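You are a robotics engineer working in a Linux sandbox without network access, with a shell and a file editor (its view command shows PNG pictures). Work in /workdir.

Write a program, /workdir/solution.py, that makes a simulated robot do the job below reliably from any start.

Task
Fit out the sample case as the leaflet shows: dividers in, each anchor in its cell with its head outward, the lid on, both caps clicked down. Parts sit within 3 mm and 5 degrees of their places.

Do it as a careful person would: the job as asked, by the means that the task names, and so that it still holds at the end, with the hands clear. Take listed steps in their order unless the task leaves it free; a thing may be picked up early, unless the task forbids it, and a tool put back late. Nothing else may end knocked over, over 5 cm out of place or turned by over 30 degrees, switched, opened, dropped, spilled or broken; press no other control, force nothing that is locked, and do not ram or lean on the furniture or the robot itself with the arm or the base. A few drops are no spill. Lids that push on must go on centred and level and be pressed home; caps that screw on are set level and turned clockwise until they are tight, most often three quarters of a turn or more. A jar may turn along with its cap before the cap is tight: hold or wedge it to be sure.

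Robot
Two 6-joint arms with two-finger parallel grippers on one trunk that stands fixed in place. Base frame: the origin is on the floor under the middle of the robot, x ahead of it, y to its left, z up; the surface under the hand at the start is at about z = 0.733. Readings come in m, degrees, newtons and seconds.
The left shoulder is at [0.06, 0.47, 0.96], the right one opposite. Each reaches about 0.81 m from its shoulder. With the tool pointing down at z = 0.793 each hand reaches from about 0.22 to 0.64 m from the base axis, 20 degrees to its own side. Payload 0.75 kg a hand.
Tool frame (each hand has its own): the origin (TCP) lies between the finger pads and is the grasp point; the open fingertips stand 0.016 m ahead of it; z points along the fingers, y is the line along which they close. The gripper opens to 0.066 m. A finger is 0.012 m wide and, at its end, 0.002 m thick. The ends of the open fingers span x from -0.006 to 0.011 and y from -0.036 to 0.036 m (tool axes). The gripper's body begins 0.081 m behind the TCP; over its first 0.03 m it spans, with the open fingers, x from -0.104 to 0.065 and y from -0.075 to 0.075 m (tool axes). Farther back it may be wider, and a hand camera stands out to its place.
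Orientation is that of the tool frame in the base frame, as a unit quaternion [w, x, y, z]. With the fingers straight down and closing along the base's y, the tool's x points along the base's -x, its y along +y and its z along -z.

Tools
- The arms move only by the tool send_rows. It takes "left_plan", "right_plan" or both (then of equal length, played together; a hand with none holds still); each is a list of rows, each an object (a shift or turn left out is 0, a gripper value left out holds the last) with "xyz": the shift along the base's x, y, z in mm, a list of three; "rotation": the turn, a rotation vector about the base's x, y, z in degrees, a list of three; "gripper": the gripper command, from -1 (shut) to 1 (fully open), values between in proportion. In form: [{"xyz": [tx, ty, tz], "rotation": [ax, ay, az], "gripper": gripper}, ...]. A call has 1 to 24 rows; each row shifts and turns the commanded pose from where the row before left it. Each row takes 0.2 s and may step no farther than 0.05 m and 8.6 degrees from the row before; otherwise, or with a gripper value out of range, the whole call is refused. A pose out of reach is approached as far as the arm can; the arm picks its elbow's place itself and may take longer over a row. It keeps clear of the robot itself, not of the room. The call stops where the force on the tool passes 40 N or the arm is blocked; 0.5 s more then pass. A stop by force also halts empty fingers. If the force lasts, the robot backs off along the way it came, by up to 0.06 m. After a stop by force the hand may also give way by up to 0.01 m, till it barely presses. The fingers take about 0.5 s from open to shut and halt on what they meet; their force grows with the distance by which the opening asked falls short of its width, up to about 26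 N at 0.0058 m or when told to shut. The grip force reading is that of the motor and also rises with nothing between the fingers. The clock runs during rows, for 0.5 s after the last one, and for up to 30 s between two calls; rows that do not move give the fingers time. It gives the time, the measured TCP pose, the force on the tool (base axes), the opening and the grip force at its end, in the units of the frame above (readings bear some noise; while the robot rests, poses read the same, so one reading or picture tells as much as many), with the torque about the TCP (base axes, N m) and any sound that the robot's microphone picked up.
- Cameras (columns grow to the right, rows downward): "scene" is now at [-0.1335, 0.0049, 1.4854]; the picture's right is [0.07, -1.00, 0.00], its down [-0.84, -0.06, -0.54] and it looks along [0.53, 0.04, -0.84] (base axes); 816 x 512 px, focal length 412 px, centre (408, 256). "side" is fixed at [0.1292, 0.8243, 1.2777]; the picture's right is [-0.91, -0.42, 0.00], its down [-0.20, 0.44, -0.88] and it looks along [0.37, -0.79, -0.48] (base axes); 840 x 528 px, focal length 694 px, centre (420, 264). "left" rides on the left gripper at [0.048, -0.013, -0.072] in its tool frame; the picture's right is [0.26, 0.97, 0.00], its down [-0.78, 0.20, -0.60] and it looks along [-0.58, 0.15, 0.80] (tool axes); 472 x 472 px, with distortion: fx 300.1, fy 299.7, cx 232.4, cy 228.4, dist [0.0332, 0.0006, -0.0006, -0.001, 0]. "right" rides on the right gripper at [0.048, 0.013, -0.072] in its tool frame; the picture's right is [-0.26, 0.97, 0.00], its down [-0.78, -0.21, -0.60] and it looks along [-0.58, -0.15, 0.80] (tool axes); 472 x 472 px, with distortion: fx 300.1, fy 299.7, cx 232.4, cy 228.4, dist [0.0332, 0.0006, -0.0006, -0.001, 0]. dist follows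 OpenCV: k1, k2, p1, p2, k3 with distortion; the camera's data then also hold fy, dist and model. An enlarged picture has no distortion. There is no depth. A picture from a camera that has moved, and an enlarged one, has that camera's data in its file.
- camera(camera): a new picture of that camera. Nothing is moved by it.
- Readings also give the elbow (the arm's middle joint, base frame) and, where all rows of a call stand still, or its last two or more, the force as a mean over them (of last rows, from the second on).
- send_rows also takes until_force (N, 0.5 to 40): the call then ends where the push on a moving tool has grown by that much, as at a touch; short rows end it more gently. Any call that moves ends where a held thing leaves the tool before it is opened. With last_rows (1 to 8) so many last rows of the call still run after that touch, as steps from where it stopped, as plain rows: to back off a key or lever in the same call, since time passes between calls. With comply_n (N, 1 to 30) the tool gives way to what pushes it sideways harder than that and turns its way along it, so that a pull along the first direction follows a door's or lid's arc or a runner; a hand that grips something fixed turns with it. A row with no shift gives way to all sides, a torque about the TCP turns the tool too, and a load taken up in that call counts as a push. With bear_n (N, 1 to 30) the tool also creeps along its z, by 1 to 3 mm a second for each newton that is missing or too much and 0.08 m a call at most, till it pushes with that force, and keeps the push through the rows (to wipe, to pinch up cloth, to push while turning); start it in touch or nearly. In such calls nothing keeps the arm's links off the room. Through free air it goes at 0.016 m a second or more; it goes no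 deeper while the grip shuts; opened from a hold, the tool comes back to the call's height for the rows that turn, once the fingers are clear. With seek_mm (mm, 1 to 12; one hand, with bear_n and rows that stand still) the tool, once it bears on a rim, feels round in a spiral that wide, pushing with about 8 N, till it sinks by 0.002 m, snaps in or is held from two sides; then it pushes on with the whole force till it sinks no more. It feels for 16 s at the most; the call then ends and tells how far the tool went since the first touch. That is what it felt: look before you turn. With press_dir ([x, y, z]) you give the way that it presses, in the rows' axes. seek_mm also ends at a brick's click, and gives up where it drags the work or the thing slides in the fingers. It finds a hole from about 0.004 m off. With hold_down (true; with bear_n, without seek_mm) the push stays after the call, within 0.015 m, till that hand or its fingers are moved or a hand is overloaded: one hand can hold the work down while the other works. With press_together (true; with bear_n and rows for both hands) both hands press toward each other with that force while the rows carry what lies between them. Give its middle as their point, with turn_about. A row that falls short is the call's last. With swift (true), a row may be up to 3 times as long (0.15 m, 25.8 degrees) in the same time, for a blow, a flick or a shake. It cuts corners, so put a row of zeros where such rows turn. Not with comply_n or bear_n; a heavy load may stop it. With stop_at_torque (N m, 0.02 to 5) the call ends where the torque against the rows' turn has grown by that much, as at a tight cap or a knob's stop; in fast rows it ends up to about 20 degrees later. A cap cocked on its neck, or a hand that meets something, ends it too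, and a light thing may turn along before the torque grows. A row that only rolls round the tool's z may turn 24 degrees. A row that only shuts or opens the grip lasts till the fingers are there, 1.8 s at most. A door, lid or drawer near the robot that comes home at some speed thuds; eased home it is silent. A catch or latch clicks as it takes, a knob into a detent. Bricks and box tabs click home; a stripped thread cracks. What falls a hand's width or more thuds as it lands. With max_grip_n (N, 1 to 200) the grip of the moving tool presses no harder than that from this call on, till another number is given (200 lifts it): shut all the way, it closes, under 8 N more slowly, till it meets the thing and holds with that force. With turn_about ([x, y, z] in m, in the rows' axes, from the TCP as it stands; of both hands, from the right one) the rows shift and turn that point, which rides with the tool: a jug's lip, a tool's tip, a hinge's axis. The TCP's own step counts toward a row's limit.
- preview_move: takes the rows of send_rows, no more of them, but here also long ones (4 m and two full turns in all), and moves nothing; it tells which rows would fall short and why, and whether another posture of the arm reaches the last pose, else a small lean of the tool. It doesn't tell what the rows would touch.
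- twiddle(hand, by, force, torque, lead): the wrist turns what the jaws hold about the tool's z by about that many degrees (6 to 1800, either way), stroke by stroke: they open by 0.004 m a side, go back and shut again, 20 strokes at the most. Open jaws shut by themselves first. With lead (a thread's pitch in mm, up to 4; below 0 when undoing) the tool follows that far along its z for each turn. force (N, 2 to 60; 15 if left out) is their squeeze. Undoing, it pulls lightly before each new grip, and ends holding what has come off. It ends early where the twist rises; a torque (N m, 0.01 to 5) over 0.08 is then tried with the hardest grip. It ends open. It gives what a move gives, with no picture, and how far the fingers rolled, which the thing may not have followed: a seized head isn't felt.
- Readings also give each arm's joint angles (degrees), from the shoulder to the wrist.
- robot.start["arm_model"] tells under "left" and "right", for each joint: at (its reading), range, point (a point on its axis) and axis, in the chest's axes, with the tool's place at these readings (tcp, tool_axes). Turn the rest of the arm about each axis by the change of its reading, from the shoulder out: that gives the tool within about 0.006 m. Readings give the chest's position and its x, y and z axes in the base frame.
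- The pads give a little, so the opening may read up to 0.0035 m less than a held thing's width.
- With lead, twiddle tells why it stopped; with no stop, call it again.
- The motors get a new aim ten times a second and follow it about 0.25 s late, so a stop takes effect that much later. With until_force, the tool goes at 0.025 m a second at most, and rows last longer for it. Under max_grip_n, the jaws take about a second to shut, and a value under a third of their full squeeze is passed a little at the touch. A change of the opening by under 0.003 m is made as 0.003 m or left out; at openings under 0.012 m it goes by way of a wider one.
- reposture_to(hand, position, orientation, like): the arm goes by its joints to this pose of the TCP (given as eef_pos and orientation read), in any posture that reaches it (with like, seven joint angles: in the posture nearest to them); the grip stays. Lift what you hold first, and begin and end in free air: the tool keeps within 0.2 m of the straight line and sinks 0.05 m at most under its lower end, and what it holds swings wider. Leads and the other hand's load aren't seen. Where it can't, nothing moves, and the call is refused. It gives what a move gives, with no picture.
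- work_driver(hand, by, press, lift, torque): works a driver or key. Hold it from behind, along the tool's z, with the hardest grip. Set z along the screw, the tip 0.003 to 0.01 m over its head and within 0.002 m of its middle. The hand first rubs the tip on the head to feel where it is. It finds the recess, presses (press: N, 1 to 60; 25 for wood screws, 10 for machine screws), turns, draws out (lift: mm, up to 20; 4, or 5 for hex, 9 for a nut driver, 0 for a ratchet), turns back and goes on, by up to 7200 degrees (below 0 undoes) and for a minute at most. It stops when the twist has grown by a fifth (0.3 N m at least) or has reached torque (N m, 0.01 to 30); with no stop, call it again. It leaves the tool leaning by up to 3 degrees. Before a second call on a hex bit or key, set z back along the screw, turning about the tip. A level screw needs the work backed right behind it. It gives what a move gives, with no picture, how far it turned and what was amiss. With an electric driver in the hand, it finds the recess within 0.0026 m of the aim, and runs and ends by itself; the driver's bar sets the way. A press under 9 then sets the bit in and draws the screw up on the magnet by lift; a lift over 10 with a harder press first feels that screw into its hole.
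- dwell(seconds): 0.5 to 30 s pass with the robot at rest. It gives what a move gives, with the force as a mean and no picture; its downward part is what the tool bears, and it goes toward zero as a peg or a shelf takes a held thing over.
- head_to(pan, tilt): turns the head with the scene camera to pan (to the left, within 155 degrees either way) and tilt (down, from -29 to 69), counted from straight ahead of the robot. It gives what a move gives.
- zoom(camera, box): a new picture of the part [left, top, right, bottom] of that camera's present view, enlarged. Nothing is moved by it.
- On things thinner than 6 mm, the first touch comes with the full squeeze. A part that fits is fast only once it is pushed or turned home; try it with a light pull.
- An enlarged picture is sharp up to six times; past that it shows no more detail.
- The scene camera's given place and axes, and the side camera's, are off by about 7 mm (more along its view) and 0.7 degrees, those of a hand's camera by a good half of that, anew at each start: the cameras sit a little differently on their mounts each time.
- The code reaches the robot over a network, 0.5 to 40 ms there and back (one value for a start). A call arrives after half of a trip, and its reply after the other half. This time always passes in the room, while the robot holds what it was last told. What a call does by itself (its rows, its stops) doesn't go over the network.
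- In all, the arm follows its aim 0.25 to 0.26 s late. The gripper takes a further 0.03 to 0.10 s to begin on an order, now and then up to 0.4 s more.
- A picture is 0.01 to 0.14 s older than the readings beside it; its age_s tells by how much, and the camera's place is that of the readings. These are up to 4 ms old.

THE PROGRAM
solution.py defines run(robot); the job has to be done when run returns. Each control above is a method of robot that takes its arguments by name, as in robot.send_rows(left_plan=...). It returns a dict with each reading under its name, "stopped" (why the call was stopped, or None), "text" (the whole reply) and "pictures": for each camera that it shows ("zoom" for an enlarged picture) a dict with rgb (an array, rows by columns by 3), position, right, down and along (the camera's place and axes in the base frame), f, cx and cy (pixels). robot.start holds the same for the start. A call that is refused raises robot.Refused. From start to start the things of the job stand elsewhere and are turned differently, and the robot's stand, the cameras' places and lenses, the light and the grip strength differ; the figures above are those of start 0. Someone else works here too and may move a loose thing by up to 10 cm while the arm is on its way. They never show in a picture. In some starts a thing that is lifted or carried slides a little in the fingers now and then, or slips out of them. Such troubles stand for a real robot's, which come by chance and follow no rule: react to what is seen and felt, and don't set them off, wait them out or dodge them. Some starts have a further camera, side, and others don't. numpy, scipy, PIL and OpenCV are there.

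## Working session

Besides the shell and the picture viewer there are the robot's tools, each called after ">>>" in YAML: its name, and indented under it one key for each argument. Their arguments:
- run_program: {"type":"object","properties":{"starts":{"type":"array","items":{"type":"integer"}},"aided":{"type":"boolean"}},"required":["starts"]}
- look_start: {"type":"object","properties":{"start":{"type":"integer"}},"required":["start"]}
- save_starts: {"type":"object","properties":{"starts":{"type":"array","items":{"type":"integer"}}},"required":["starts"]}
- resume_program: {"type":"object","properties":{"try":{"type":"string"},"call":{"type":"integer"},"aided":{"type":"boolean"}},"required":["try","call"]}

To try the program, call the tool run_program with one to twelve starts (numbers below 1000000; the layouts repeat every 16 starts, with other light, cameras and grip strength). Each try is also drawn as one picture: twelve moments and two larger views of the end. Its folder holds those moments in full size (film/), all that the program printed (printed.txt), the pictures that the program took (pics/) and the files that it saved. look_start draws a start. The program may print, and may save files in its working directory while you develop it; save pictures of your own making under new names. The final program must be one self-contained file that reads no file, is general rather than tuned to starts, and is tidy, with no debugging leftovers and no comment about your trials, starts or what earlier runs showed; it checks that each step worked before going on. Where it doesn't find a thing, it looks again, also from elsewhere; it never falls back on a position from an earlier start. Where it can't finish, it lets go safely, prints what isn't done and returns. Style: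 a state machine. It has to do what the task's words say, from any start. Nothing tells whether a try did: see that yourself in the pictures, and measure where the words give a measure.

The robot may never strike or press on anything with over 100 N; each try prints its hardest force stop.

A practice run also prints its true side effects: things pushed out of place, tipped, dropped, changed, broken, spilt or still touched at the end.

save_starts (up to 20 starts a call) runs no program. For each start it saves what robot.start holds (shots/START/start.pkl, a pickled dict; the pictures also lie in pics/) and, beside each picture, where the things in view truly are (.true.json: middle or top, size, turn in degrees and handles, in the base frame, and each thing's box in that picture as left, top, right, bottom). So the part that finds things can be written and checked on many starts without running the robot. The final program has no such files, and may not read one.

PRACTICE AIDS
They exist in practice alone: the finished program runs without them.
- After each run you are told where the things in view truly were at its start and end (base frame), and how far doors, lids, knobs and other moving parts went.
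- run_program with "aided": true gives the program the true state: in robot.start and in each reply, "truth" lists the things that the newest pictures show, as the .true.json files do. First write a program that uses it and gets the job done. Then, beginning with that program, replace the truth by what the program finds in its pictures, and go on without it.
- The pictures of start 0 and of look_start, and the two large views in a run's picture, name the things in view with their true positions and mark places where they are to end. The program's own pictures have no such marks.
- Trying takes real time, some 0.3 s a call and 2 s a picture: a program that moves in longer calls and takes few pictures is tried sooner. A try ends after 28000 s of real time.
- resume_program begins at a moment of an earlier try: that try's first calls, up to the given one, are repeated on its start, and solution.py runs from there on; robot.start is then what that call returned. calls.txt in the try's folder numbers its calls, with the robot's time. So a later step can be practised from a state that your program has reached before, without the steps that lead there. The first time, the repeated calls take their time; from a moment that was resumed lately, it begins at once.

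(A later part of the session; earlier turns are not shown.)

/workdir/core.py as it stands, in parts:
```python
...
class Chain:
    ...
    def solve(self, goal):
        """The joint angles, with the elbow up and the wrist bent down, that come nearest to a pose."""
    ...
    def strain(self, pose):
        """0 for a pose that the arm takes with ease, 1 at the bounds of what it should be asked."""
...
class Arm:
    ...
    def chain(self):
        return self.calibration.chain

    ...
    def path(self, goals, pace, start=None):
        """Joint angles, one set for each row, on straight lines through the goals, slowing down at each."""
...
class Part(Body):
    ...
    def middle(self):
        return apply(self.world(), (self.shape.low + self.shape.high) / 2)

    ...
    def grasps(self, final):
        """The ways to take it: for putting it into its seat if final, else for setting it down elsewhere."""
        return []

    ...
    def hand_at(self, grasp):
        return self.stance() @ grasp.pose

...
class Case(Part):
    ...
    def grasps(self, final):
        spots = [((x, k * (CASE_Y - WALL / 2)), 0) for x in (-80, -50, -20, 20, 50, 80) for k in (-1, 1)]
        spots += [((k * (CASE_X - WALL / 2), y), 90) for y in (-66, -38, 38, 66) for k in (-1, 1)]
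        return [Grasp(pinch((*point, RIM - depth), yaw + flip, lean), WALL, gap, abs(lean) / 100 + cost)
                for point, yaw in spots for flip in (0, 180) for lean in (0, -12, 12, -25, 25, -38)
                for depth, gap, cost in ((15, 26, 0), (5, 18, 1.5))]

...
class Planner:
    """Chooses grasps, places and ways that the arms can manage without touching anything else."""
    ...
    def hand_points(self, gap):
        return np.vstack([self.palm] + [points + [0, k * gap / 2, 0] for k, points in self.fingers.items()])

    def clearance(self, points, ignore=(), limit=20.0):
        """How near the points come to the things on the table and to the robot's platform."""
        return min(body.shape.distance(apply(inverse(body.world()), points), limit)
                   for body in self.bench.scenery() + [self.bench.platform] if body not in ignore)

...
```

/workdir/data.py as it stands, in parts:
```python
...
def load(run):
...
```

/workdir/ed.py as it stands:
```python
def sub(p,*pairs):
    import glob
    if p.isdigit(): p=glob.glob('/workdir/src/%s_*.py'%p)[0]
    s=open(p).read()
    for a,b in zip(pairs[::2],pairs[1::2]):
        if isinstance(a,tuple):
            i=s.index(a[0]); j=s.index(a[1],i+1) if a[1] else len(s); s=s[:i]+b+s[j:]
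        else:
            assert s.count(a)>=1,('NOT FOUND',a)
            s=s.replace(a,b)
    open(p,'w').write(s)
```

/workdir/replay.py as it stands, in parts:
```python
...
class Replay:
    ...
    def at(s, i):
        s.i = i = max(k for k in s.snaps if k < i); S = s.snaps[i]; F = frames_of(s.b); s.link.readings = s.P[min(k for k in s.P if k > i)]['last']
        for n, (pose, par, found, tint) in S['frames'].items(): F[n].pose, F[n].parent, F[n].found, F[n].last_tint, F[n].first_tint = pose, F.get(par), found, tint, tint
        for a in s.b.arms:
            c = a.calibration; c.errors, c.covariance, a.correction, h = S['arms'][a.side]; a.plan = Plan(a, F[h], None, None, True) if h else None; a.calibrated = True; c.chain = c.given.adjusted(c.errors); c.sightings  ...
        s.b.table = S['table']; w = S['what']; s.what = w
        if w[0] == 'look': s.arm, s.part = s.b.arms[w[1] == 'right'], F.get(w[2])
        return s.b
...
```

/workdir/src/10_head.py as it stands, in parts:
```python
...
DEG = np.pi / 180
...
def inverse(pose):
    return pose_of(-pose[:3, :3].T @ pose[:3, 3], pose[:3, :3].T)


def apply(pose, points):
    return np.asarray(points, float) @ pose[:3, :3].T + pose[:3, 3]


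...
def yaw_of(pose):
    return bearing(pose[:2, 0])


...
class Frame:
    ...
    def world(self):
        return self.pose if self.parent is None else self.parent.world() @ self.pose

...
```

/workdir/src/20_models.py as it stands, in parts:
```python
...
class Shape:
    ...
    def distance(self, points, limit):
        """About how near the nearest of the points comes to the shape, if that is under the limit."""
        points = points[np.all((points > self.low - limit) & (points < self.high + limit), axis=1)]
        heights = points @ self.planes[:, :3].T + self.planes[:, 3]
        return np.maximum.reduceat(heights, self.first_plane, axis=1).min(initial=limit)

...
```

```bash
cd /workdir && cat > tmp/t68.py <<'E'
import pickle,numpy as np
log=pickle.load(open('runs/055_start170/log.pkl','rb'))
R=[(o['right_eef_pos'][2]*1000,o['right_force'][2]) for n,k,o in log if n=='send_rows']
R=np.array(R); lo=R[R[:,0]<804]
print(len(lo),np.percentile(lo,[5,25,50,75,95],axis=0).round(1).T)
E
./py tmp/t68.py; grep " miss" runs/055_start170/printed.txt | sed 's/  */ /g' | head -8; cat data.py; ls runs/053_start171 | tail -30 | tr '\n' ' '; grep -v " go " runs/053_start171/printed.txt | tail -75 | head -40 | cut -c1-200 | sed 's/  */ /g'
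```

```text
211 [[801.5 801.8 802.1 802.5 803.1]
 [  2.8   3.8   4.3   5.    6.5]]
 8 1529 miss [-0.2 -0. 6. -0.3 -0. 6. ]
 42 1578 miss [ 0.2 -0.9 9.3 0.1 -0.9 9.3]
 76 1628 miss [0.1 0.5 8.1 0. 0.4 8.1]
 110 1677 miss [-0.2 -0. 7.5 -0.1 0. 7.5]
 144 1727 miss [0.1 0.1 7.2 0.1 0.2 7.2]
 178 1776 miss [-0.1 -0.1 7.6 -0.1 -0.1 7.6]
 212 1825 miss [-0.3 0.2 7.8 -0.4 0.2 7.8]
 246 1873 miss [-0.3 -0.1 7. -0.3 -0.1 7. ]
import pickle, cv2, numpy as np, glob
def load(run):
    log=pickle.load(open(run+'/log.pkl','rb')); out=[]; last=log[0][2]
    for i,(n,k,o) in enumerate(log):
        if 'left_eef_pos' in o: last=o
        if i and o['pictures']:
            c,p=list(o['pictures'].items())[0]
            out.append(dict(i=i,tag=o.get('tag'),cam=k['camera'],pic=p,kind=c,last=last,truth=o.get('truth')))
    files=[f for f in glob.glob(run+'/pics/*.png') if '/000_' not in f]
    files.sort(key=lambda f:int(f.split('/')[-1].split('_')[0]))
    assert len(files)==len(out),(len(files),len(out))
    for f,o in zip(files,out): o['file']=f
    return log,out
def pic(o):
    p=dict(o['pic']); p['rgb']=cv2.imread(o['file'])[...,::-1].copy(); return p
def proj(p,X):
    d=np.asarray(X)-p['position']*1000; z=d@p['along']
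    return np.stack([p['cx']+p['f']*(d@p['right'])/z-.5,p['cy']+p['f']*(d@p['down'])/z-.5],-1)
def rect(p,O,a,b,xr,yr,s=8,grid=5,pj=None):
    xs=np.arange(xr[0]*s,xr[1]*s)/s; ys=np.arange(yr[1]*s,yr[0]*s,-1)/s
    X=O+xs[None,:,None]*a+ys[:,None,None]*b
    uv=(pj(X) if pj else proj(p,X)).astype(np.float32)
    im=cv2.remap(p['rgb'],uv[...,0],uv[...,1],cv2.INTER_CUBIC)[...,::-1].copy()
    im=np.uint8(np.clip(im*(120/np.median(im)),0,255)); ov=im.copy()
    for x in range(-300,300,grid):
        if xr[0]<=x<xr[1]:
            c=int((x-xr[0])*s); cv2.line(ov,(c,0),(c,im.shape[0]),(255,255,0),1)
            if x%(2*grid)==0: cv2.putText(im,str(x),(c+1,10),0,0.35,(0,0,255)); cv2.putText(ov,str(x),(c+1,10),0,0.35,(0,0,255))
    for y in range(-300,300,grid):
        if yr[0]<y<=yr[1]:
            c=int((yr[1]-y)*s); cv2.line(ov,(0,c),(im.shape[1],c),(255,255,0),1)
            if y%(2*grid)==0: cv2.putText(im,str(y),(0,c-1),0,0.35,(0,0,255)); cv2.putText(ov,str(y),(0,c-1),0,0.35,(0,0,255))
    return cv2.addWeighted(im,0.75,ov,0.25,0)
o0935.jpg o0947.jpg o0950.jpg o0957.jpg o0963.jpg o0967.jpg o0972.jpg o0978.jpg o0981.jpg o0987.jpg o0991.jpg o0996.jpg o1001.jpg o1004.jpg o1011.jpg o1015.jpg o1019.jpg o1024.jpg o1034.jpg o1038.jpg o1045.jpg o1065.jpg o1085.jpg o1105.jpg o1125.jpg o1145.jpg o1165.jpg o1185.jpg printed.txt solution.py  978 1358 look l silver hook anchor 0.90 0.87 0.91 0.85 0.88 0.76 dh [-0. -0.8 0.5 0.8 -0.3 -0.1]
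 981 1358 look l silver hook anchor 0.88 0.88 0.91 0.80 0.93 0.75 dh [-0.1 -0. 0.1 0.1 -0.1 0. ]
 987 1369 look l silver hook anchor 0.89 0.87 0.90 0.98 0.88 0.84 dh [-0.1 0.1 0.2 0.1 -0. 0. ]
 991 1375 look l silver hook anchor 0.89 0.87 0.90 0.99 0.68 0.87 dh [ 0.1 0.2 -0.1 -0.1 -0.1 0.1]
 996 1384 look l silver hook anchor 0.91 0.87 0.91 0.93 0.71 0.68 dh [-0.3 -0.1 0. -0.1 0.1 0. ]
 996 1384 ROLLED silver hook anchor left 3.5 [-0.8 4.4] [-0.7 4. 0.7] -> [-0.6 0.1] [-0.6 -0. -0.3]
1001 1391 look l silver dome anchor 0.95 0.85 0.89 0.99 1.00 0.63 dh [-0.1 0.1 0.2 -0.1 -0.1 0.1]
1004 1391 look l silver dome anchor 0.95 0.85 0.90 0.98 0.97 0.63 dh [-0. 0. -0. 0. -0. -0.]
1011 1403 look l silver dome anchor 0.94 0.83 0.90 0.98 1.00 0.93 dh [ 0.1 0.1 -0. 0. -0. -0. ]
1015 1409 look l silver dome anchor 0.93 0.83 0.91 0.89 0.59 0.88 dh [ 0.1 0. -0.2 0.1 0.1 -0. ]
1019 1415 look l silver dome anchor 0.94 0.83 0.90 0.99 1.00 1.00 dh [ 0.2 -0.3 0.1 0. -0. -0.1]
1024 1424 look l silver dome anchor 0.96 0.85 0.91 0.99 1.00 0.79 dh [-0.2 0.2 0.1 -0. -0.1 0.1]
1024 1424 ROLLED silver dome anchor left 3.5 [-0.6 -3.8] [-0.4 -4. -0.2] -> [-0.6 1. ] [-0.5 1. -0.2]
1029 1432 INSPECT x [ 0.4 0.2 -0.4 -1. -0.6 -0.3 -0.6 -0.5 0.8 1. ] y [-1.5 -0.6 0.4 0.2 0.4 -0.1 0.1 1.1 1. 0.6] not seated ['lid', 'first cap', 'second cap']
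1029 1432 TRUE x [-1.2 -0.6 0.5 1.1 0.7 -0.3 -0.6 -0.5 1.1 0.7] y [-2. -1. 0. 0. 0. -0. -0. 1. 1. 1.]
1029 1432 SEAT lid right [24. -0.] roll -0
1034 1450 look r lid 0.81 0.94 0.00 0.76 0.92 0.00 dh [ 1. 0.2 0.6 -0.3 0.2 -0.2]
1038 1455 look r lid 0.89 0.93 0.00 0.89 0.92 0.00 dh [ 0.1 -0.1 0.4 -0.2 -0.2 -0.1]
1039 1456 gap 0 -> 11.6 29.8
1045 1465 look r lid 0.81 0.81 0.87 0.88 0.95 0.92 dh [-0.6 0.6 0.1 -0.1 0.2 0.1] grip [-1.2 -0.3 0. 0.3 0.1 0.1]
Setback: the case is not where it was.
1060 1479 INSPECT x [ 0.2 0.3 -0.4 -0.9 -0.7 -0.3 -0.7 -0.6 0.8 0.9] y [-1.5 -0.3 0.5 0.2 0.3 -0. 0.2 1. 1. 0.6] not seated ['lid', 'first cap', 'second cap']
1060 1479 TRUE x [-1.2 -0.6 0.5 1.1 0.7 -0.3 -0.6 -0.5 1.1 0.7] y [-2. -1. 0. 0. 0. -0. -0. 1. 1. 1.]
1060 1479 SURVEY missing [] case [364. 34.] -91 True -91.0
1060 1479 SEAT lid right [0. 1.] roll 23
1065 1493 look r lid 0.81 0.82 0.88 0.87 0.96 0.89 dh [ 0. 0.4 -0.1 0. -0. 0.1] grip [-1.2 -0.2 0.1 0.4 0.1 -0. ]
Setback: the case is not where it was.
1080 1507 INSPECT x [ 0.2 0.2 -0.4 -0.9 -0.7 -0.3 -0.7 -0.6 0.8 0.9] y [-1.5 -0.3 0.5 0.2 0.3 -0. 0.1 0.9 1. 0.5] not seated ['lid', 'first cap', 'second cap']
1080 1507 TRUE x [-1.2 -0.6 0.5 1.1 0.7 -0.3 -0.6 -0.5 1.1 0.7] y [-2. -1. 0. 0. 0. -0. -0. 1. 1. 1.]
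1080 1507 SURVEY missing [] case [364. 34.] -91 True -91.0
1080 1507 SEAT lid right [0. 0.] roll 24
1085 1521 look r lid 0.81 0.83 0.90 0.81 0.97 0.93 dh [ 0.2 -0.2 -0.2 -0. -0. -0. ] grip [-1.5 -0.2 2.9 0.7 0.5 -0.3]
Setback: the case is not where it was.
1100 1535 INSPECT x [ 0.2 0.2 -0.4 -0.9 -0.7 -0.2 -0.7 -0.6 0.8 0.9] y [-1.5 -0.3 0.4 0.1 0.3 -0. 0. 0.9 1. 0.5] not seated ['lid', 'first cap', 'second cap']
1100 1535 TRUE x [-1.2 -0.6 0.5 1.1 0.7 -0.3 -0.6 -0.5 1.1 0.7] y [-2. -1. 0. 0. 0. -0. -0. 1. 1. 1.]
1100 1535 SURVEY missing [] case [364. 34.] -91 True -91.0
1100 1535 SEAT lid right [-0. 1.] roll 24
1105 1549 look r lid 0.82 0.81 0.88 0.85 0.94 0.90 dh [-0.2 0.1 0.2 -0. -0. -0. ] grip [-1.5 -0.2 2.9 0.8 0.5 -0.4]
Setback: the case is not where it was.
1120 1563 INSPECT x [ 0.2 0.3 -0.4 -0.9 -0.7 -0.3 -0.6 -0.6 0.8 0.9] y [-1.5 -0.3 0.4 0.1 0.3 -0. 0.1 0.9 1. 0.5] not seated ['lid', 'first cap', 'second cap']
```

View /workdir/runs/053_start171/o1045.jpg

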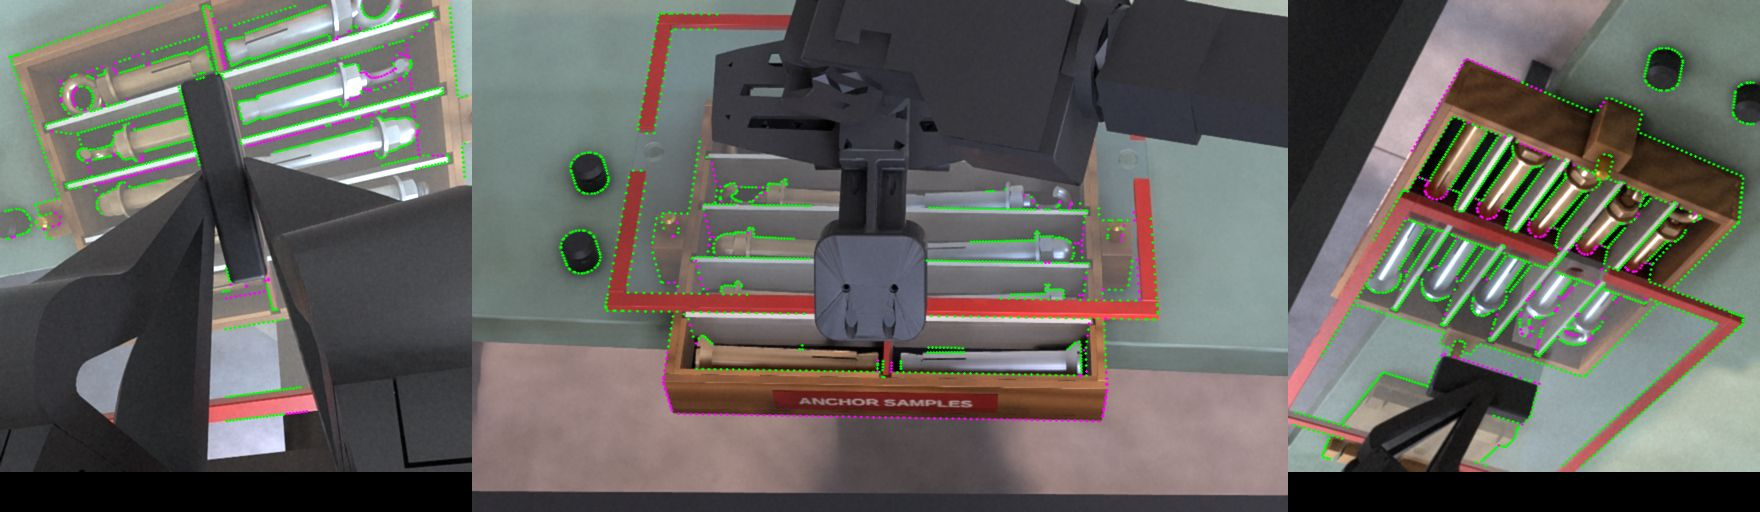

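```bash
cd /workdir && cat src/30_vision.py
```

```text
# --------------------------------------------------------------------------------------------- vision

# Per colour, counted from the table's green: mean log(red / green), log(blue / green) and log(brightness),
# their standard deviations, and the correlation of the first two.
PALETTE = np.array([
    [0.00, 0.00, -0.10, 0.032, 0.042, 0.35, -0.45],
    [0.46, -0.29, -0.42, 0.065, 0.080, 0.40, -0.3],
    [0.04, 0.29, -0.70, 0.045, 0.060, 0.35, -0.6],
    [1.00, -0.08, -0.55, 0.200, 0.070, 0.40, -0.2],
    [0.15, 0.025, -0.05, 0.040, 0.040, 0.45, -0.4],
    [0.12, 0.10, -1.05, 0.045, 0.055, 0.30, -0.3],
    [0.27, -0.14, 0.00, 0.070, 0.070, 0.40, -0.5],
    [0.085, 0.12, 0.15, 0.045, 0.045, 0.38, 0.1],
    [0.45, -0.93, -0.45, 0.140, 0.250, 0.45, -0.7],
    [0.335, -0.215, -0.75, 0.045, 0.055, 0.35, -0.4],
    [0.11, 0.07, 0.35, 0.045, 0.050, 0.35, -0.3],
])
# In the case's narrow cells there is deep shade, and the metals mirror the wood.
CELL_PALETTE = PALETTE.copy()
CELL_PALETTE[[FELT, WHITE, GOLD, SILVER]] = [
    [0.14, 0.16, -1.80, 0.070, 0.080, 0.45, -0.6],
    [0.19, 0.03, -0.60, 0.050, 0.040, 0.30, -0.4],
    [0.62, -0.55, -0.45, 0.090, 0.120, 0.35, -0.7],
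    [0.30, -0.10, -0.20, 0.110, 0.120, 0.35, -0.85],
]
# The lid's pane lays a grey veil over what is behind it.
PANE_PALETTE = PALETTE.copy()
PANE_PALETTE[[TABLE, WOOD, FELT, RED, WHITE, GOLD, SILVER, BRASS, RACK]] = [
    [0.03, 0.08, -0.25, 0.045, 0.045, 0.25, -0.3],
    [0.20, 0.02, -0.38, 0.050, 0.050, 0.22, -0.5],
    [0.09, 0.10, -0.52, 0.030, 0.045, 0.18, -0.5],
    [0.43, 0.04, -0.20, 0.120, 0.045, 0.25, 0.0],
    [0.08, 0.08, -0.10, 0.030, 0.045, 0.35, -0.5],
    [0.18, -0.05, -0.05, 0.040, 0.055, 0.25, -0.5],
    [0.03, 0.12, 0.20, 0.040, 0.055, 0.30, -0.5],
    [0.27, -0.20, -0.30, 0.060, 0.150, 0.25, -0.5],
    [0.20, 0.00, -0.35, 0.050, 0.055, 0.25, -0.5],
]
EDGE_MARGIN = 3  # pixels from an edge at which the colours of its sides are read
EDGE_DOUBT = 2.2, 1.1  # in pixels and in mm, for a point whose neighbours share its errors
CLOSE_RANGE = 140.0  # nearer to a camera than this, a misfit of a pixel counts for less
MIRROR_DEPTH = 6  # pixels along its outline in which silver may mirror the table


def tints(rgb):
    """log(red / green), log(blue / green) and log(brightness)."""
    logs = np.log(rgb + 8.0)
    return np.stack([logs[..., 0] - logs[..., 1], logs[..., 2] - logs[..., 1],
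                     np.log(rgb.mean(axis=-1) + 8.0)], axis=-1)


def unlikeness(tint, colour):
    """The squared distance of tints from a row of a palette, in standard deviations."""
    model = colour.astype(np.float32)
    z, rho = (tint - model[..., :3]) / model[..., 3:6], model[..., 6]
    return (z[..., 0] ** 2 - 2 * rho * z[..., 0] * z[..., 1] + z[..., 1] ** 2) / (1 - rho ** 2) + z[..., 2] ** 2


class Camera(Frame):
    """A camera's frame (x right, y down, z ahead) and the tint in which it sees the table."""

    def __init__(self, name, picture, pose, parent=None):
        super().__init__(pose, parent)
        self.name, self.f = name, picture["f"]
        self.centre = np.array([picture["cx"], picture["cy"]])
        self.size = np.array(picture["rgb"].shape[1::-1])
        self.first_tint = self.last_tint = None

    def table_tint(self, rgb):
        """In the first picture, the commonest of the greenest tints; later on, the one that is nearest to the last."""
        tint = tints(cv2.resize(rgb, None, fx=0.125, fy=0.125, interpolation=cv2.INTER_AREA)).reshape(-1, 3)
        tint = tint[tint[:, 2] >= min(np.log(45), tint[:, 2].max())]
        purple, guess = tint[:, 0] + tint[:, 1], self.last_tint
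        if guess is None:
            guesses = tint[purple < np.percentile(purple, 5) + 0.06][::8]
            counts = (np.linalg.norm(guesses[:, None, :2] - tint[:, :2], axis=2) < 0.02).sum(axis=1)
            self.first_tint = guess = guesses[np.argmax(counts)]
        tint = tint[np.abs(purple - self.first_tint[:2].sum()) < 0.09]
        for radius in (0.05, 0.03):
            near = np.linalg.norm(tint[:, :2] - guess[:2], axis=1) < radius
            if near.sum() > 60:
                guess = np.median(tint[near], axis=0)
        self.last_tint = guess
        return guess

    def box_around(self, points):
        """The part of the camera's full view that holds the points, or None if they are out of view."""
        local = apply(inverse(self.world()), points)
        pixels = local[:, :2] / np.maximum(local[:, 2:], 10) * self.f + self.centre
        low, high = np.maximum(pixels.min(axis=0), 0), np.minimum(pixels.max(axis=0), self.size)
        if np.any(high <= low):
            return None
        half = self.size * np.max(np.r_[(high - low) / self.size, 1 / 6]) / 2
        middle = np.clip((low + high) / 2, half, self.size - half)
        return [int(round(v)) for v in np.r_[middle - half, middle + half]]


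def given_pose(picture):
    """The camera's pose in the base frame, as the robot tells it."""
    axes = np.column_stack([picture["right"], picture["down"], picture["along"]])
    return pose_of(np.array(picture["position"]) * 1000, Rotation.from_matrix(axes).as_matrix())


class View:
    """A picture without distortion, and the camera that took it."""

    def __init__(self, camera, picture):
        self.camera, self.f = camera, picture["f"]
        self.centre = np.array([picture["cx"], picture["cy"]]) - 0.5
        self.rgb = cv2.GaussianBlur(np.asarray(picture["rgb"], np.float32), (0, 0), 0.7)
        self.size = np.array(self.rgb.shape[1::-1])
        self.table_tint = camera.table_tint(self.rgb)

    def tints(self, rgb):
        return tints(rgb) - self.table_tint.astype(np.float32)

    def pixels(self, local):
        return local[..., :2] / np.maximum(local[..., 2:], 1e-3) * self.f + self.centre

    def project(self, points):
        return self.pixels(apply(inverse(self.camera.world()), points))

    def scale_at(self, body):
        """About how many pixels a mm of a body takes up."""
        return self.f / max(norm(body.world()[:3, 3] - self.camera.world()[:3, 3]), 90)

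    def rays(self, pixels):
        return np.column_stack([(pixels - self.centre) / self.f, np.ones(len(pixels))])

    def contains(self, pixels, margin=0):
        return np.all((pixels >= margin) & (pixels <= self.size - 1 - margin), axis=-1)

    def sample(self, pixels):
        pixels = pixels.astype(np.float32)
        return cv2.remap(self.rgb, pixels[..., 0], pixels[..., 1], cv2.INTER_LINEAR, borderMode=cv2.BORDER_REPLICATE)

    def cast(self, pixels, bodies):
        """The depth and the colour that the models predict at the pixels, and whether that lies behind a pane."""
        rays, eye = self.rays(pixels), self.camera.world()
        depth, colour, pane_depth = np.full(len(rays), np.inf), np.full(len(rays), TABLE), np.inf
        for body in bodies:
            local = inverse(body.world()) @ eye
            its_depth, its_colour = body.shape.hit(local[:3, 3], rays @ local[:3, :3].T)
            nearer = its_depth < depth
            depth[nearer], colour[nearer] = its_depth[nearer], its_colour[nearer]
            if body.pane:
                pane_depth = body.pane.hit(local[:3, 3], rays @ local[:3, :3].T)[0]
        return depth, colour, pane_depth < depth

    def mismatch(self, body, points, bodies):
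        """The share of some points in and around a body that are hidden, or show the table for it or it for that."""
        local = apply(inverse(self.camera.world()) @ body.world(), points)
        pixels, own = self.pixels(local), body.shape.colours[0]
        depth, colour, _ = self.cast(pixels, [body, *bodies])
        tint = self.tints(self.sample(pixels[None]))[0]
        bare = unlikeness(tint, PALETTE[TABLE]) < unlikeness(tint, PALETTE[own])
        hidden = ~self.contains(pixels) | (colour != own) & (depth < local[:, 2])
        return np.mean(hidden | (colour == np.where(bare, own, TABLE)))

    def silhouette(self, body, count):
        """Points spread along the silhouettes of a body's pieces (camera frame), and their outward normals."""
        shape, local = body.shape, inverse(self.camera.world()) @ body.world()
        facing = shape.planes @ inverse(local)[:, 3] > 0
        edges = shape.edges[facing[shape.edges[:, 2]] != facing[shape.edges[:, 3]]]
        a, b = apply(local, shape.points[edges[:, 0]]), apply(local, shape.points[edges[:, 1]])
        across = np.cross(a, b)
        across *= -np.sign(np.sum(across * apply(local, shape.middles[edges[:, 4]]), axis=1))[:, None]
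        low, high = (5 - self.centre) / self.f, (self.size - 6 - self.centre) / self.f
        walls = np.array([[1, 0, -low[0]], [0, 1, -low[1]], [-1, 0, high[0]], [0, -1, high[1]]])
        at_a, rate = a @ walls.T, (b - a) @ walls.T + 1e-12
        begin = np.maximum(np.where(rate > 0, -at_a / rate, 0).max(axis=1), 0)
        end = np.minimum(np.where(rate < 0, -at_a / rate, 1).min(axis=1), 1)
        seen = end > begin
        a, b, across = (a + (b - a) * begin[:, None])[seen], (a + (b - a) * end[:, None])[seen], across[seen]
        lengths = np.linalg.norm(self.pixels(b) - self.pixels(a), axis=1)
        spacing, ends = max(3.0, lengths.sum() / count), np.cumsum(lengths)
        marks = np.arange(spacing / 2, lengths.sum() - 1e-6, spacing)
        edge = np.searchsorted(ends, marks)
        share = ((ends[edge] - marks) / lengths[edge])[:, None]
        weight_a, weight_b = share / a[edge, 2:], (1 - share) / b[edge, 2:]
        normals = across[edge, :2] / (np.linalg.norm(across[edge, :2], axis=1, keepdims=True) + 1e-12)
        return (a[edge] * weight_a + b[edge] * weight_b) / (weight_a + weight_b), normals


class Outline:
    """The places where a view should show a body's edge, and the matching edges that it shows near them."""

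    def __init__(self, view, body, bodies, reach):
        self.view, self.body, self.reach = view, body, int(np.ceil(reach))
        local, normals = view.silhouette(body, 1600 if len(body.shape.pieces) > 20 else 450)
        pixels = view.pixels(local)
        probes = [pixels + normals * offset for offset in (-EDGE_MARGIN, 0.4, EDGE_MARGIN + 1)]
        depth, colour, veiled = (v.reshape(3, -1) for v in view.cast(np.vstack(probes), bodies))
        keep = ((depth[1] > local[:, 2] * (1 - 2 / view.f) - 0.5) & (colour[1] == colour[2])
                & (colour[0] != colour[2]) & np.isin(colour[0], body.shape.colours) & np.all(colour != UNKNOWN, axis=0))
        self.points = apply(inverse(body.world()) @ view.camera.world(), local[keep])
        self.pixels, self.normals = pixels[keep], normals[keep]
        self.colours, self.veiled = colour[::2, keep, None], veiled[::2, keep, None, None]
        self.count = int(keep.sum())
        self.offsets, self.quality = self.find_edges() if self.count else (None, None)
        self.misfit = np.full(self.count, np.inf)

    def find_edges(self):
        """Along each normal, the offsets of the three likeliest edges, and how likely they are."""
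        margin, depth = EDGE_MARGIN, MIRROR_DEPTH if SILVER in self.body.shape.colours else 0
        steps = np.arange(-self.reach - margin - depth, self.reach + margin + 1)
        line = self.pixels[:, None] + steps[None, :, None] * self.normals[:, None]
        along = (self.normals[:, ::-1] * [1, -1])[:, None]
        rgb = np.mean([self.view.sample(line + along * k) for k in (-1.5, 0, 1.5)], axis=0)
        tint = self.view.tints(rgb)
        plain, in_cell = (unlikeness(tint, np.where(self.veiled, PANE_PALETTE[self.colours], palette[self.colours]))
                          for palette in (PALETTE, CELL_PALETTE))
        as_inside, as_outside = np.minimum(plain, in_cell + 2)
        inward = 1 / (1 + ((as_inside + 3) / (as_outside + 3)) ** 2)
        within, without = inward / (1 + (as_inside / 30) ** 2), (1 - inward) / (1 + (as_outside / 30) ** 2)
        match = (np.max([within[:, k:k + 2 * self.reach + 1] for k in range(depth + 1)], axis=0)
                 * without[:, depth + 2 * margin:])
        change = rgb[:, depth + 2:] - rgb[:, depth:-2]
        change = np.linalg.norm(change - 0.7 * change.mean(axis=2, keepdims=True), axis=2)
        before, here, after = (change[:, margin - 1 + k:change.shape[1] - margin + 1 + k] for k in (-1, 0, 1))
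        score = match * ((here >= before) & (here > after)) * here / (here + 6)
        best = np.argsort(-score, axis=1)[:, :3]
        fraction = (after - before) / (2 * np.maximum(2 * here - before - after, 1e-6))
        return best - self.reach + np.take_along_axis(fraction, best, 1), np.take_along_axis(score, best, 1)

    def common_shift(self):
        """The offsets along the normals under the one shift in the picture that suits the most edges."""
        width = max(1.5, self.reach / 7)
        steps = np.arange(-7, 8) * self.reach / 7
        shifts = np.array([s for s in itertools.product(steps, steps) if norm(s) <= self.reach + 0.1])
        offsets = shifts @ self.normals.T
        votes = (self.quality / (1 + ((self.offsets - offsets[..., None]) / width) ** 2)).max(axis=2).sum(axis=1)
        return offsets[np.argmax(votes * (1 - 0.15 * np.linalg.norm(shifts, axis=1) / self.reach))]

    def equations(self, frames, width, expected=0.0):
        """The misfits in pixels, their weights, and how they change with small motions of the frames."""
        view, eye = self.view, self.view.camera.world()
        world = apply(self.body.world(), self.points)
        local = apply(inverse(eye), world)
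        misfits = self.offsets - np.sum((view.pixels(local) - self.pixels) * self.normals, axis=1)[:, None]
        weights = self.quality * (self.quality > 0.08) / (1 + ((misfits.T - expected).T / width) ** 2) ** 2
        pick = np.arange(self.count), weights.argmax(axis=1)
        self.misfit = np.where(weights[pick] > 0, misfits[pick] * np.minimum(local[:, 2] / CLOSE_RANGE, 1), np.inf)
        slope = np.column_stack([self.normals, -np.sum(self.normals * local[:, :2], axis=1) / local[:, 2]])
        slope = (slope * view.f / local[:, 2:]) @ eye[:3, :3].T
        rows = np.zeros((self.count, 6 * len(frames)))
        for i, frame in enumerate(frames):
            sign = (frame in self.body.lineage()) - (frame in view.camera.lineage())
            if sign:
                pose = frame.world()
                rows[:, 6 * i:6 * i + 3] = sign * slope @ pose[:3, :3]
                rows[:, 6 * i + 3:6 * i + 6] = sign * np.cross(world - pose[:3, 3], slope) @ pose[:3, :3]
        variance = EDGE_DOUBT[0] ** 2 + (EDGE_DOUBT[1] * view.scale_at(self.body)) ** 2
        return misfits[pick], weights[pick] / variance, rows


class Fit:
    """Moves the free frames until the targets' outlines lie on the edges that the views show.

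    free gives for each such frame how far it may be off, as standard deviations in its level axes.
    bodies are all that may be in the pictures. reach is how far off an edge is sought, in mm at the target.
    """

    def __init__(self, views, targets, bodies, free, reach):
        self.frames = list(free)
        self.before = [frame.pose for frame in self.frames]
        self.stiffness = block_diag(*[frame.level_axes().T @ np.diag(1 / np.maximum(free[frame], 1e-5) ** 2)
                                      @ frame.level_axes() for frame in self.frames])
        self.information = self.stiffness
        reaches = [reach]
        while reaches[-1] > 1.6:
            reaches.append(reaches[-1] / 3)
        for stage, distance in enumerate(reaches):
            outlines = (Outline(view, body, bodies, np.clip(distance * view.scale_at(body), 4, 70))
                        for view in views for body in targets)
            self.outlines = [outline for outline in outlines if outline.count >= 4]
            if stage == 0 and reach > 2:
                self.step(0.3, [outline.common_shift() for outline in self.outlines])
            for width in (0.4, 0.25, 0.15, 0.1):
                self.step(width)

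    def step(self, width, expected=None):
        local = [difference(inverse(before) @ frame.pose, np.eye(4)) for frame, before in zip(self.frames, self.before)]
        matrix, vector = self.stiffness.copy(), -self.stiffness @ np.concatenate(local)
        for i, outline in enumerate(self.outlines):
            misfits, weights, rows = outline.equations(self.frames, max(1.2, width * outline.reach),
                                                       0.0 if expected is None else expected[i])
            matrix += rows.T @ (rows * weights[:, None])
            vector += rows.T @ (weights * misfits)
        self.information = matrix
        for frame, change in zip(self.frames, np.linalg.solve(matrix, vector).reshape(-1, 6)):
            frame.pose = frame.pose @ moved(np.eye(4), change)

    def misfits(self, body=None, camera=None):
        return np.concatenate([np.zeros(0)] + [o.misfit for o in self.outlines
                                               if body in (None, o.body) and camera in (None, o.view.camera)])

    def matches(self, body=None, camera=None):
        """How many points of the outline lie on an edge."""
        return int(np.sum(np.abs(self.misfits(body, camera)) < 1.5))

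    def share(self, body=None, camera=None):
        """The share of the outline that lies on an edge."""
        return self.matches(body, camera) / max(len(self.misfits(body, camera)), 10)

    def covariance(self, frame):
        at = 6 * self.frames.index(frame)
        return np.linalg.inv(self.information)[at:at + 6, at:at + 6]

    def undo(self):
        for frame, pose in zip(self.frames, self.before):
            frame.pose = pose
```

```bash
cd /workdir && sed -n 20,100p src/20_models.py; grep -n "def platform_shape" -A8 src/20_models.py;  grep -n "def palm_shape" -A22 src/20_models.py; cat src/50_chain.py | sed -n 1,85p
```

```text
CELL_Y = {"eye": 72.0, "hook": 36.0, "dome": 0.0, "stud": -36.0, "countersunk": -72.0}
METAL_NAME = {GOLD: "gold", SILVER: "silver"}
WASHER_AT = {"eye": 10.4, "hook": 10.4, "dome": 27.0, "stud": 31.0, "countersunk": 47.0}


class Shape:
    """A union of convex pieces, each given as (colour, corner points)."""

    def __init__(self, pieces):
        points, planes, edges, first_plane, middles = [], [], [], [], []
        for number, (_, corners) in enumerate(pieces):
            hull = ConvexHull(corners)
            _, first, face = np.unique(hull.equations.round(4) + 0.0, axis=0, return_index=True,
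                                       return_inverse=True)
            face = face.ravel() + len(planes)
            for here, corner in itertools.product(range(len(face)), range(3)):
                there = hull.neighbors[here, corner]
                if here < there and face[here] != face[there]:
                    ends = np.delete(hull.simplices[here], corner) + len(points)
                    edges.append([*ends, face[here], face[there], number])
            first_plane.append(len(planes))
            planes.extend(hull.equations[first])
            points.extend(corners)
            middles.append(np.mean(corners, axis=0))
        self.points, self.planes, self.edges = np.array(points, float), np.array(planes), np.array(edges)
        self.first_plane, self.middles = np.array(first_plane), np.array(middles)
        self.colours = np.array([colour for colour, _ in pieces])
        self.pieces = [np.array(corners, float) for _, corners in pieces]
        self.low, self.high = self.points.min(axis=0), self.points.max(axis=0)

    def hit(self, origin, rays):
        """How far along each ray the shape is met (inf if it isn't), and the colour there."""
        depth, colour = np.full(len(rays), np.inf), np.zeros(len(rays), int)
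        rays = np.where(np.abs(rays) < 1e-9, 1e-9, rays)
        a, b = (self.low - origin) / rays, (self.high - origin) / rays
        near = np.flatnonzero(np.minimum(a, b).max(axis=1) <= np.maximum(a, b).min(axis=1))
        if len(near):
            rate = (rays[near] @ self.planes[:, :3].T + 1e-12).astype(np.float32)
            reach = -(self.planes[:, :3] @ origin + self.planes[:, 3]).astype(np.float32) / rate
            enter = np.maximum.reduceat(np.where(rate < 0, reach, -np.inf), self.first_plane, axis=1)
            leave = np.minimum.reduceat(np.where(rate > 0, reach, np.inf), self.first_plane, axis=1)
            enter[(enter > leave) | (enter < 1.0)] = np.inf
            depth[near], colour[near] = enter.min(axis=1), self.colours[enter.argmin(axis=1)]
        return depth, colour

    def distance(self, points, limit):
        """About how near the nearest of the points comes to the shape, if that is under the limit."""
        points = points[np.all((points > self.low - limit) & (points < self.high + limit), axis=1)]
        heights = points @ self.planes[:, :3].T + self.planes[:, 3]
        return np.maximum.reduceat(heights, self.first_plane, axis=1).min(initial=limit)

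    def wireframe(self, spacing):
        """Points along the edges."""
        return np.vstack([np.linspace(a, b, int(norm(b - a) / spacing) + 2) for a, b in self.points[self.edges[:, :2]]])


class Body(Frame):
    """A thing with a shape, and perhaps with a pane, the shape of a part that can be seen through."""

    pane = None

    def __init__(self, name, shape, pose=None, parent=None):
        super().__init__(pose, parent)
        self.name, self.shape = name, shape


def box(xs, ys, zs):
    return np.array(list(itertools.product(xs, ys, zs)), float)


def lathe(profile, axis, sides=20):
    """A solid of revolution about x (axis 0) or z (axis 2), from (height, radius) pairs."""
    angles = np.arange(sides) * 2 * np.pi / sides
    grow = 2 / (1 + np.cos(np.pi / sides)) if sides > 6 else 1.0
    rings = [[h, grow * r * np.cos(a), grow * r * np.sin(a)] for h, r in profile for a in angles]
    return np.roll(rings, axis, axis=1)


def plate(outline):
    return np.array([[x, y, z] for x, z in outline for y in (-1.5, 1.5)], float)

206:def platform_shape():
207-    """The plate on which the arms stand, in the base frame."""
208-    return Shape([(UNKNOWN, box((-60, 178), (-640, 640), (790, 833)))])
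209-
210-
211-def leaflet_shape():
212-    """The board leans toward +x. Only its lower part is seen against the table."""
213-    return Shape([(colour, apply(turn(y=32 * DEG), box((0, 4), (-212, 212), heights)))
214-                  for colour, heights in ((PAPER, (0, 110)), (UNKNOWN, (110, 304)))])
194:def palm_shape():
195-    return Shape([(UNKNOWN, box((-22, 22), (-78, 78), (-95, -66))),
196-                  (UNKNOWN, box((-38, 38), (-30, 30), (-225, -90))),
197-                  (UNKNOWN, box((-118, -30), (-24, 24), (-132, -86))),
198-                  (UNKNOWN, box((22, 66), (-24, 24), (-115, -69)))])
199-
200-
201-def forearm_shape():
202-    """From the wrist, at the origin, along x to the elbow."""
203-    return Shape([(UNKNOWN, box((-30, 320), (-40, 40), (-35, 35)))])
204-
205-
206-def platform_shape():
207-    """The plate on which the arms stand, in the base frame."""
208-    return Shape([(UNKNOWN, box((-60, 178), (-640, 640), (790, 833)))])
209-
210-
211-def leaflet_shape():
212-    """The board leans toward +x. Only its lower part is seen against the table."""
213-    return Shape([(colour, apply(turn(y=32 * DEG), box((0, 4), (-212, 212), heights)))
214-                  for colour, heights in ((PAPER, (0, 110)), (UNKNOWN, (110, 304)))])
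215-
216-

# ----------------------------------------------------------------------------------------- kinematics

JOINTS = [0, 1, 3, 4, 5, 6]
JOINT_MARGINS = np.array([10, 2, 10, 10, 10, 10])  # degrees to keep from the ends of their ranges
WRIST_BEHIND = 200.0


def downward(yaw, lean=0.0):
    """The hand's axes, fingers down and camera toward yaw. A positive lean takes the wrist away from that side."""
    return turn(z=yaw) @ turn(x=np.pi) @ turn(y=lean)


def wrist_of(pose):
    return pose[:3, 3] - WRIST_BEHIND * pose[:3, 2]


class Chain:
    """The six joints of an arm, in the base frame."""

    def __init__(self, start, side):
        model = start["arm_model"][side]
        chest = pose_of(np.array(start["chest position"]) * 1000, np.array(start["chest axes"]).T)
        self.at = np.array(model["at"])[JOINTS] * DEG
        self.limits = np.array(model["range"])[JOINTS] * DEG
        self.points = apply(chest, np.array(model["point"])[JOINTS] * 1000)
        self.axes = np.array([unit(chest[:3, :3] @ model["axis"][j]) for j in JOINTS])
        axes = Rotation.from_matrix(chest[:3, :3] @ np.array(model["tool_axes"]).T).as_matrix()
        self.tool = pose_of(apply(chest, np.array(model["tcp"]) * 1000), axes)

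    @property
    def shoulder(self):
        return self.points[1]

    def adjusted(self, errors):
        """The chain in the table's frame, given the errors of its joints' zeros, its base and its tool."""
        base, other = moved(np.eye(4), errors[6:12]) @ shift(z=-USUAL_TABLE_HEIGHT), copy.copy(self)
        other.at = self.at - errors[:6]
        other.points, other.axes = apply(base, self.points), self.axes @ base[:3, :3].T
        other.tool = base @ self.tool @ shift(*errors[12:])
        return other

    def forward(self, joints):
        """The tool's pose, and its shift and turn per radian of each joint."""
        pose, points, axes = np.eye(4), [], []
        for point, axis, angle in zip(self.points, self.axes, joints - self.at):
            points.append(apply(pose, point))
            axes.append(pose[:3, :3] @ axis)
            swing = rotation(axis * angle)
            pose = pose @ pose_of(point - swing @ point, swing)
        pose = pose @ self.tool
        return pose, np.hstack([np.cross(axes, pose[:3, 3] - points), axes]).T

    def stretch(self, pose):
        """How far the wrist is from the shoulder."""
        return norm(wrist_of(pose) - self.shoulder)

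    def solve(self, goal):
        """The joint angles, with the elbow up and the wrist bent down, that come nearest to a pose."""
        joints = np.array([0, 20, 90, 0, 0, 0]) * DEG
        swing = bearing(wrist_of(goal) - self.shoulder) - bearing(wrist_of(self.tool) - self.shoulder)
        joints[0] = self.at[0] + self.axes[0, 2] * wrap(swing)
        for _ in range(12):
            pose, rates = self.forward(joints)
            miss = wrist_of(goal) - wrist_of(pose)
            if norm(miss) < 1:
                break
            wrist_rates = rates[:3, :3] - WRIST_BEHIND * np.cross(rates[3:, :3].T, pose[:3, 2]).T
            joints[:3] += np.clip(np.linalg.solve(wrist_rates, miss), -0.5, 0.5)
            joints[2] = max(joints[2], 5 * DEG)
        pose, rates = self.forward(joints)
        roll, bend = rates[3:, 3], rates[3:, 4]
        wrist = np.column_stack([roll, bend, np.cross(roll, bend)])
        joints[3:] = Rotation.from_matrix(wrist.T @ goal[:3, :3] @ pose[:3, :3].T @ wrist).as_euler("XYX")
        return self.refine(goal, joints)

    def refine(self, goal, joints):
        for _ in range(2):
            pose, rates = self.forward(joints)
            joints = joints + np.clip(np.linalg.solve(rates, difference(goal, pose)), -0.1, 0.1)
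        return joints

    def strain(self, pose):
        """0 for a pose that the arm takes with ease, 1 at the bounds of what it should be asked."""
        if self.stretch(pose) > 601:
```

```bash
cd /workdir && ./py - <<'E'
from ed import sub
sub('data.py',"    assert len(files)==len(out),(len(files),len(out))\n","    assert len(files) in (0,len(out)),(len(files),len(out))\n",
"p['rgb']=cv2.imread(o['file'])[...,::-1].copy(); return p","p['rgb']=cv2.imread(o['file'])[...,::-1].copy() if 'file' in o else np.full(p['shape'],100,np.uint8); return p")
E
cat > tmp/t69.py <<'E'
import sys; sys.path.insert(0,'/workdir')
from replay import *
R=Replay('runs/053_start167'); b=R.at(262); P=Planner(b); d=b.dividers[0]; arm=b.arms[1]
print(d.middle(), b.platform.world()[:3,3], arm.chain.shoulder)
for g in d.grasps(True):
    pose=d.hand_at(g); s=arm.chain.strain(pose); pts=apply(pose,P.hand_points(g.gap))
    if s<2: print(g.pose[:3,3].round(), (np.arcsin(pose[2,0])/DEG).round(), round(yaw_of(pose)/DEG),'strain %.2f'%s,(arm.chain.solve(pose)/DEG).round(),'room %.1f'%P.clearance(pts,[d]), 'plat %.1f'%b.platform.shape.distance(apply(inverse(b.platform.world()),pts),20))
E
./py tmp/t69.py; grep "SEARCH\|SURVEY" runs/053_start169/printed.txt | cut -c1-140 | head -20
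```

```text
[ 238.67 -326.51   23.5 ] [  11.05   20.93 -715.73] [  50.4  -469.88  235.67]
[-5.  0. 31.] 0.0 -101 strain 0.37 [ 38.  13. 144.  -0.  23. -44.] room -7.9 plat -7.9
[-3.  0. 32.] -10.0 -101 strain 0.96 [ 32.  11. 150.  30.  15. -80.] room -11.2 plat -11.2
[-8.  0. 30.] 10.0 -101 strain 0.00 [ 43.  17. 138. -11.  34. -30.] room -11.9 plat -11.9
[-1.  0. 32.] -20.0 -101 strain 0.83 [  24.   12.  154.   79.   16. -136.] room -17.2 plat -17.2
[-10.   0.  28.] 20.0 -101 strain 0.00 [ 47.  22. 132. -15.  44. -23.] room -12.7 plat -12.7
[ 2.  0. 32.] -30.0 -101 strain 1.80 [  14.   15.  157.  101.   27. -167.] room -20.1 plat -20.1
[ 5. -0. 31.] -0.0 79 strain 0.42 [ 37.  12. 145.   0.  22. 134.] room -7.7 plat -7.7
[ 3. -0. 32.] -10.0 79 strain 0.00 [ 42.  16. 139. -11.  33. 149.] room -12.0 plat -12.0
[ 8. -0. 30.] 10.0 79 strain 1.00 [ 30.  11. 151.  32.  14.  96.] room -12.9 plat -12.9
[ 1. -0. 32.] -20.0 79 strain 0.31 [ 47.  21. 133. -15.  44. 157.] room -12.6 plat -12.6
[10. -0. 28.] 20.0 79 strain 0.85 [ 22.  12. 155.  82.  17.  39.] room -20.7 plat -20.7
[-2. -0. 32.] -30.0 79 strain 0.67 [ 50.  26. 127. -18.  55. 161.] room -12.2 plat -12.2
[-41.   0.  31.] 0.0 -101 strain 0.16 [ 43.  16. 138.  -0.  26. -39.] room -8.3 plat -8.3
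[-39.   0.  32.] -10.0 -101 strain 0.86 [ 38.  14. 144.  24.  16. -68.] room -11.6 plat -11.6
[-44.   0.  30.] 10.0 -101 strain 0.00 [ 47.  20. 132.  -9.  37. -28.] room -8.3 plat -8.3
[-37.   0.  32.] -20.0 -101 strain 0.94 [  32.   13.  150.   76.   15. -125.] room -17.8 plat -17.8
[-46.   0.  28.] 20.0 -101 strain 0.00 [ 51.  25. 125. -13.  48. -22.] room -7.8 plat -7.8
[-31.  -0.  31.] -0.0 79 strain 0.21 [ 42.  15. 140.   0.  25. 140.] room -8.3 plat -8.3
[-33.  -0.  32.] -10.0 79 strain 0.00 [ 47.  19. 133.  -9.  37. 152.] room -8.4 plat -8.4
[-28.  -0.  30.] 10.0 79 strain 0.91 [ 37.  13. 145.  26.  15. 109.] room -13.3 plat -13.3
[-35.  -0.  32.] -20.0 79 strain 0.40 [ 50.  24. 126. -13.  48. 158.] room -7.8 plat -7.8
[-26.  -0.  28.] 20.0 79 strain 0.93 [ 30.  14. 150.  80.  15.  50.] room -21.3 plat -21.3
[-38.  -0.  32.] -30.0 79 strain 0.69 [ 53.  29. 119. -15.  59. 161.] room -7.1 plat -7.1
[31.  0. 31.] 0.0 -101 strain 0.57 [ 32.  10. 149.  -0.  20. -51.] room -7.4 plat -7.4
[33.  0. 32.] -10.0 -101 strain 1.01 [ 24.   9. 154.  35.  14. -93.] room -10.6 plat -10.6
[28.  0. 30.] 10.0 -101 strain 0.00 [ 38.  14. 144. -13.  30. -33.] room -13.5 plat -13.5
[35.  0. 32.] -20.0 -101 strain 0.70 [  14.   10.  157.   78.   18. -144.] room -16.8 plat -16.8
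[26.  0. 28.] 20.0 -101 strain 0.00 [ 43.  19. 138. -18.  41. -24.] room -17.5 plat -17.5
[38.  0. 32.] -30.0 -101 strain 1.47 [   3.   15.  159.   92.   29. -171.] room -19.5 plat -19.5
[41. -0. 31.] -0.0 79 strain 0.61 [ 30.  10. 150.   0.  20. 128.] room -7.2 plat -7.2
[39. -0. 32.] -10.0 79 strain 0.00 [ 37.  13. 145. -14.  30. 147.] room -11.4 plat -11.4
[44. -0. 30.] 10.0 79 strain 1.03 [ 22.   9. 155.  38.  14.  83.] room -12.3 plat -12.3
[37. -0. 32.] -20.0 79 strain 0.23 [ 42.  18. 139. -19.  40. 156.] room -17.5 plat -17.5
[46. -0. 28.] 20.0 79 strain 0.72 [ 12.  11. 158.  79.  18.  31.] room -20.3 plat -20.3
[34. -0. 32.] -30.0 79 strain 0.65 [ 46.  23. 133. -21.  51. 161.] room -17.2 plat -17.2
  26   15 SURVEY missing ['silver countersunk anchor'] case [466.  21.] -87 False -87.0
  85  136 SURVEY missing ['silver countersunk anchor'] case [466.  21.] -87 True -87.0
  89  147 SEARCH left missing ['silver countersunk anchor']
  92  152 SEARCH left missing ['silver countersunk anchor']
  95  157 SEARCH left missing ['silver countersunk anchor']
  98  164 SEARCH left missing ['silver countersunk anchor']
 101  171 SEARCH left missing ['silver countersunk anchor']
 104  178 SEARCH left missing ['silver countersunk anchor']
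 110  195 SEARCH right missing ['silver countersunk anchor']
 113  200 SEARCH right missing ['silver countersunk anchor']
 116  205 SEARCH right missing ['silver countersunk anchor']
 119  212 SEARCH right missing ['silver countersunk anchor']
 122  219 SEARCH right missing ['silver countersunk anchor']
 125  226 SEARCH right missing ['silver countersunk anchor']
 138  236 SURVEY missing ['silver countersunk anchor'] case [466.  21.] -87 True -87.0
 232  351 SURVEY missing ['silver countersunk anchor'] case [466.  21.] -87 True -87.0
 284  405 SURVEY missing ['silver countersunk anchor'] case [352.  30.] -87 True -87.0
 942 1268 SEARCH left missing ['silver countersunk anchor']
 945 1273 SEARCH left missing ['silver countersunk anchor']
 948 1278 SEARCH left missing ['silver countersunk anchor']
```

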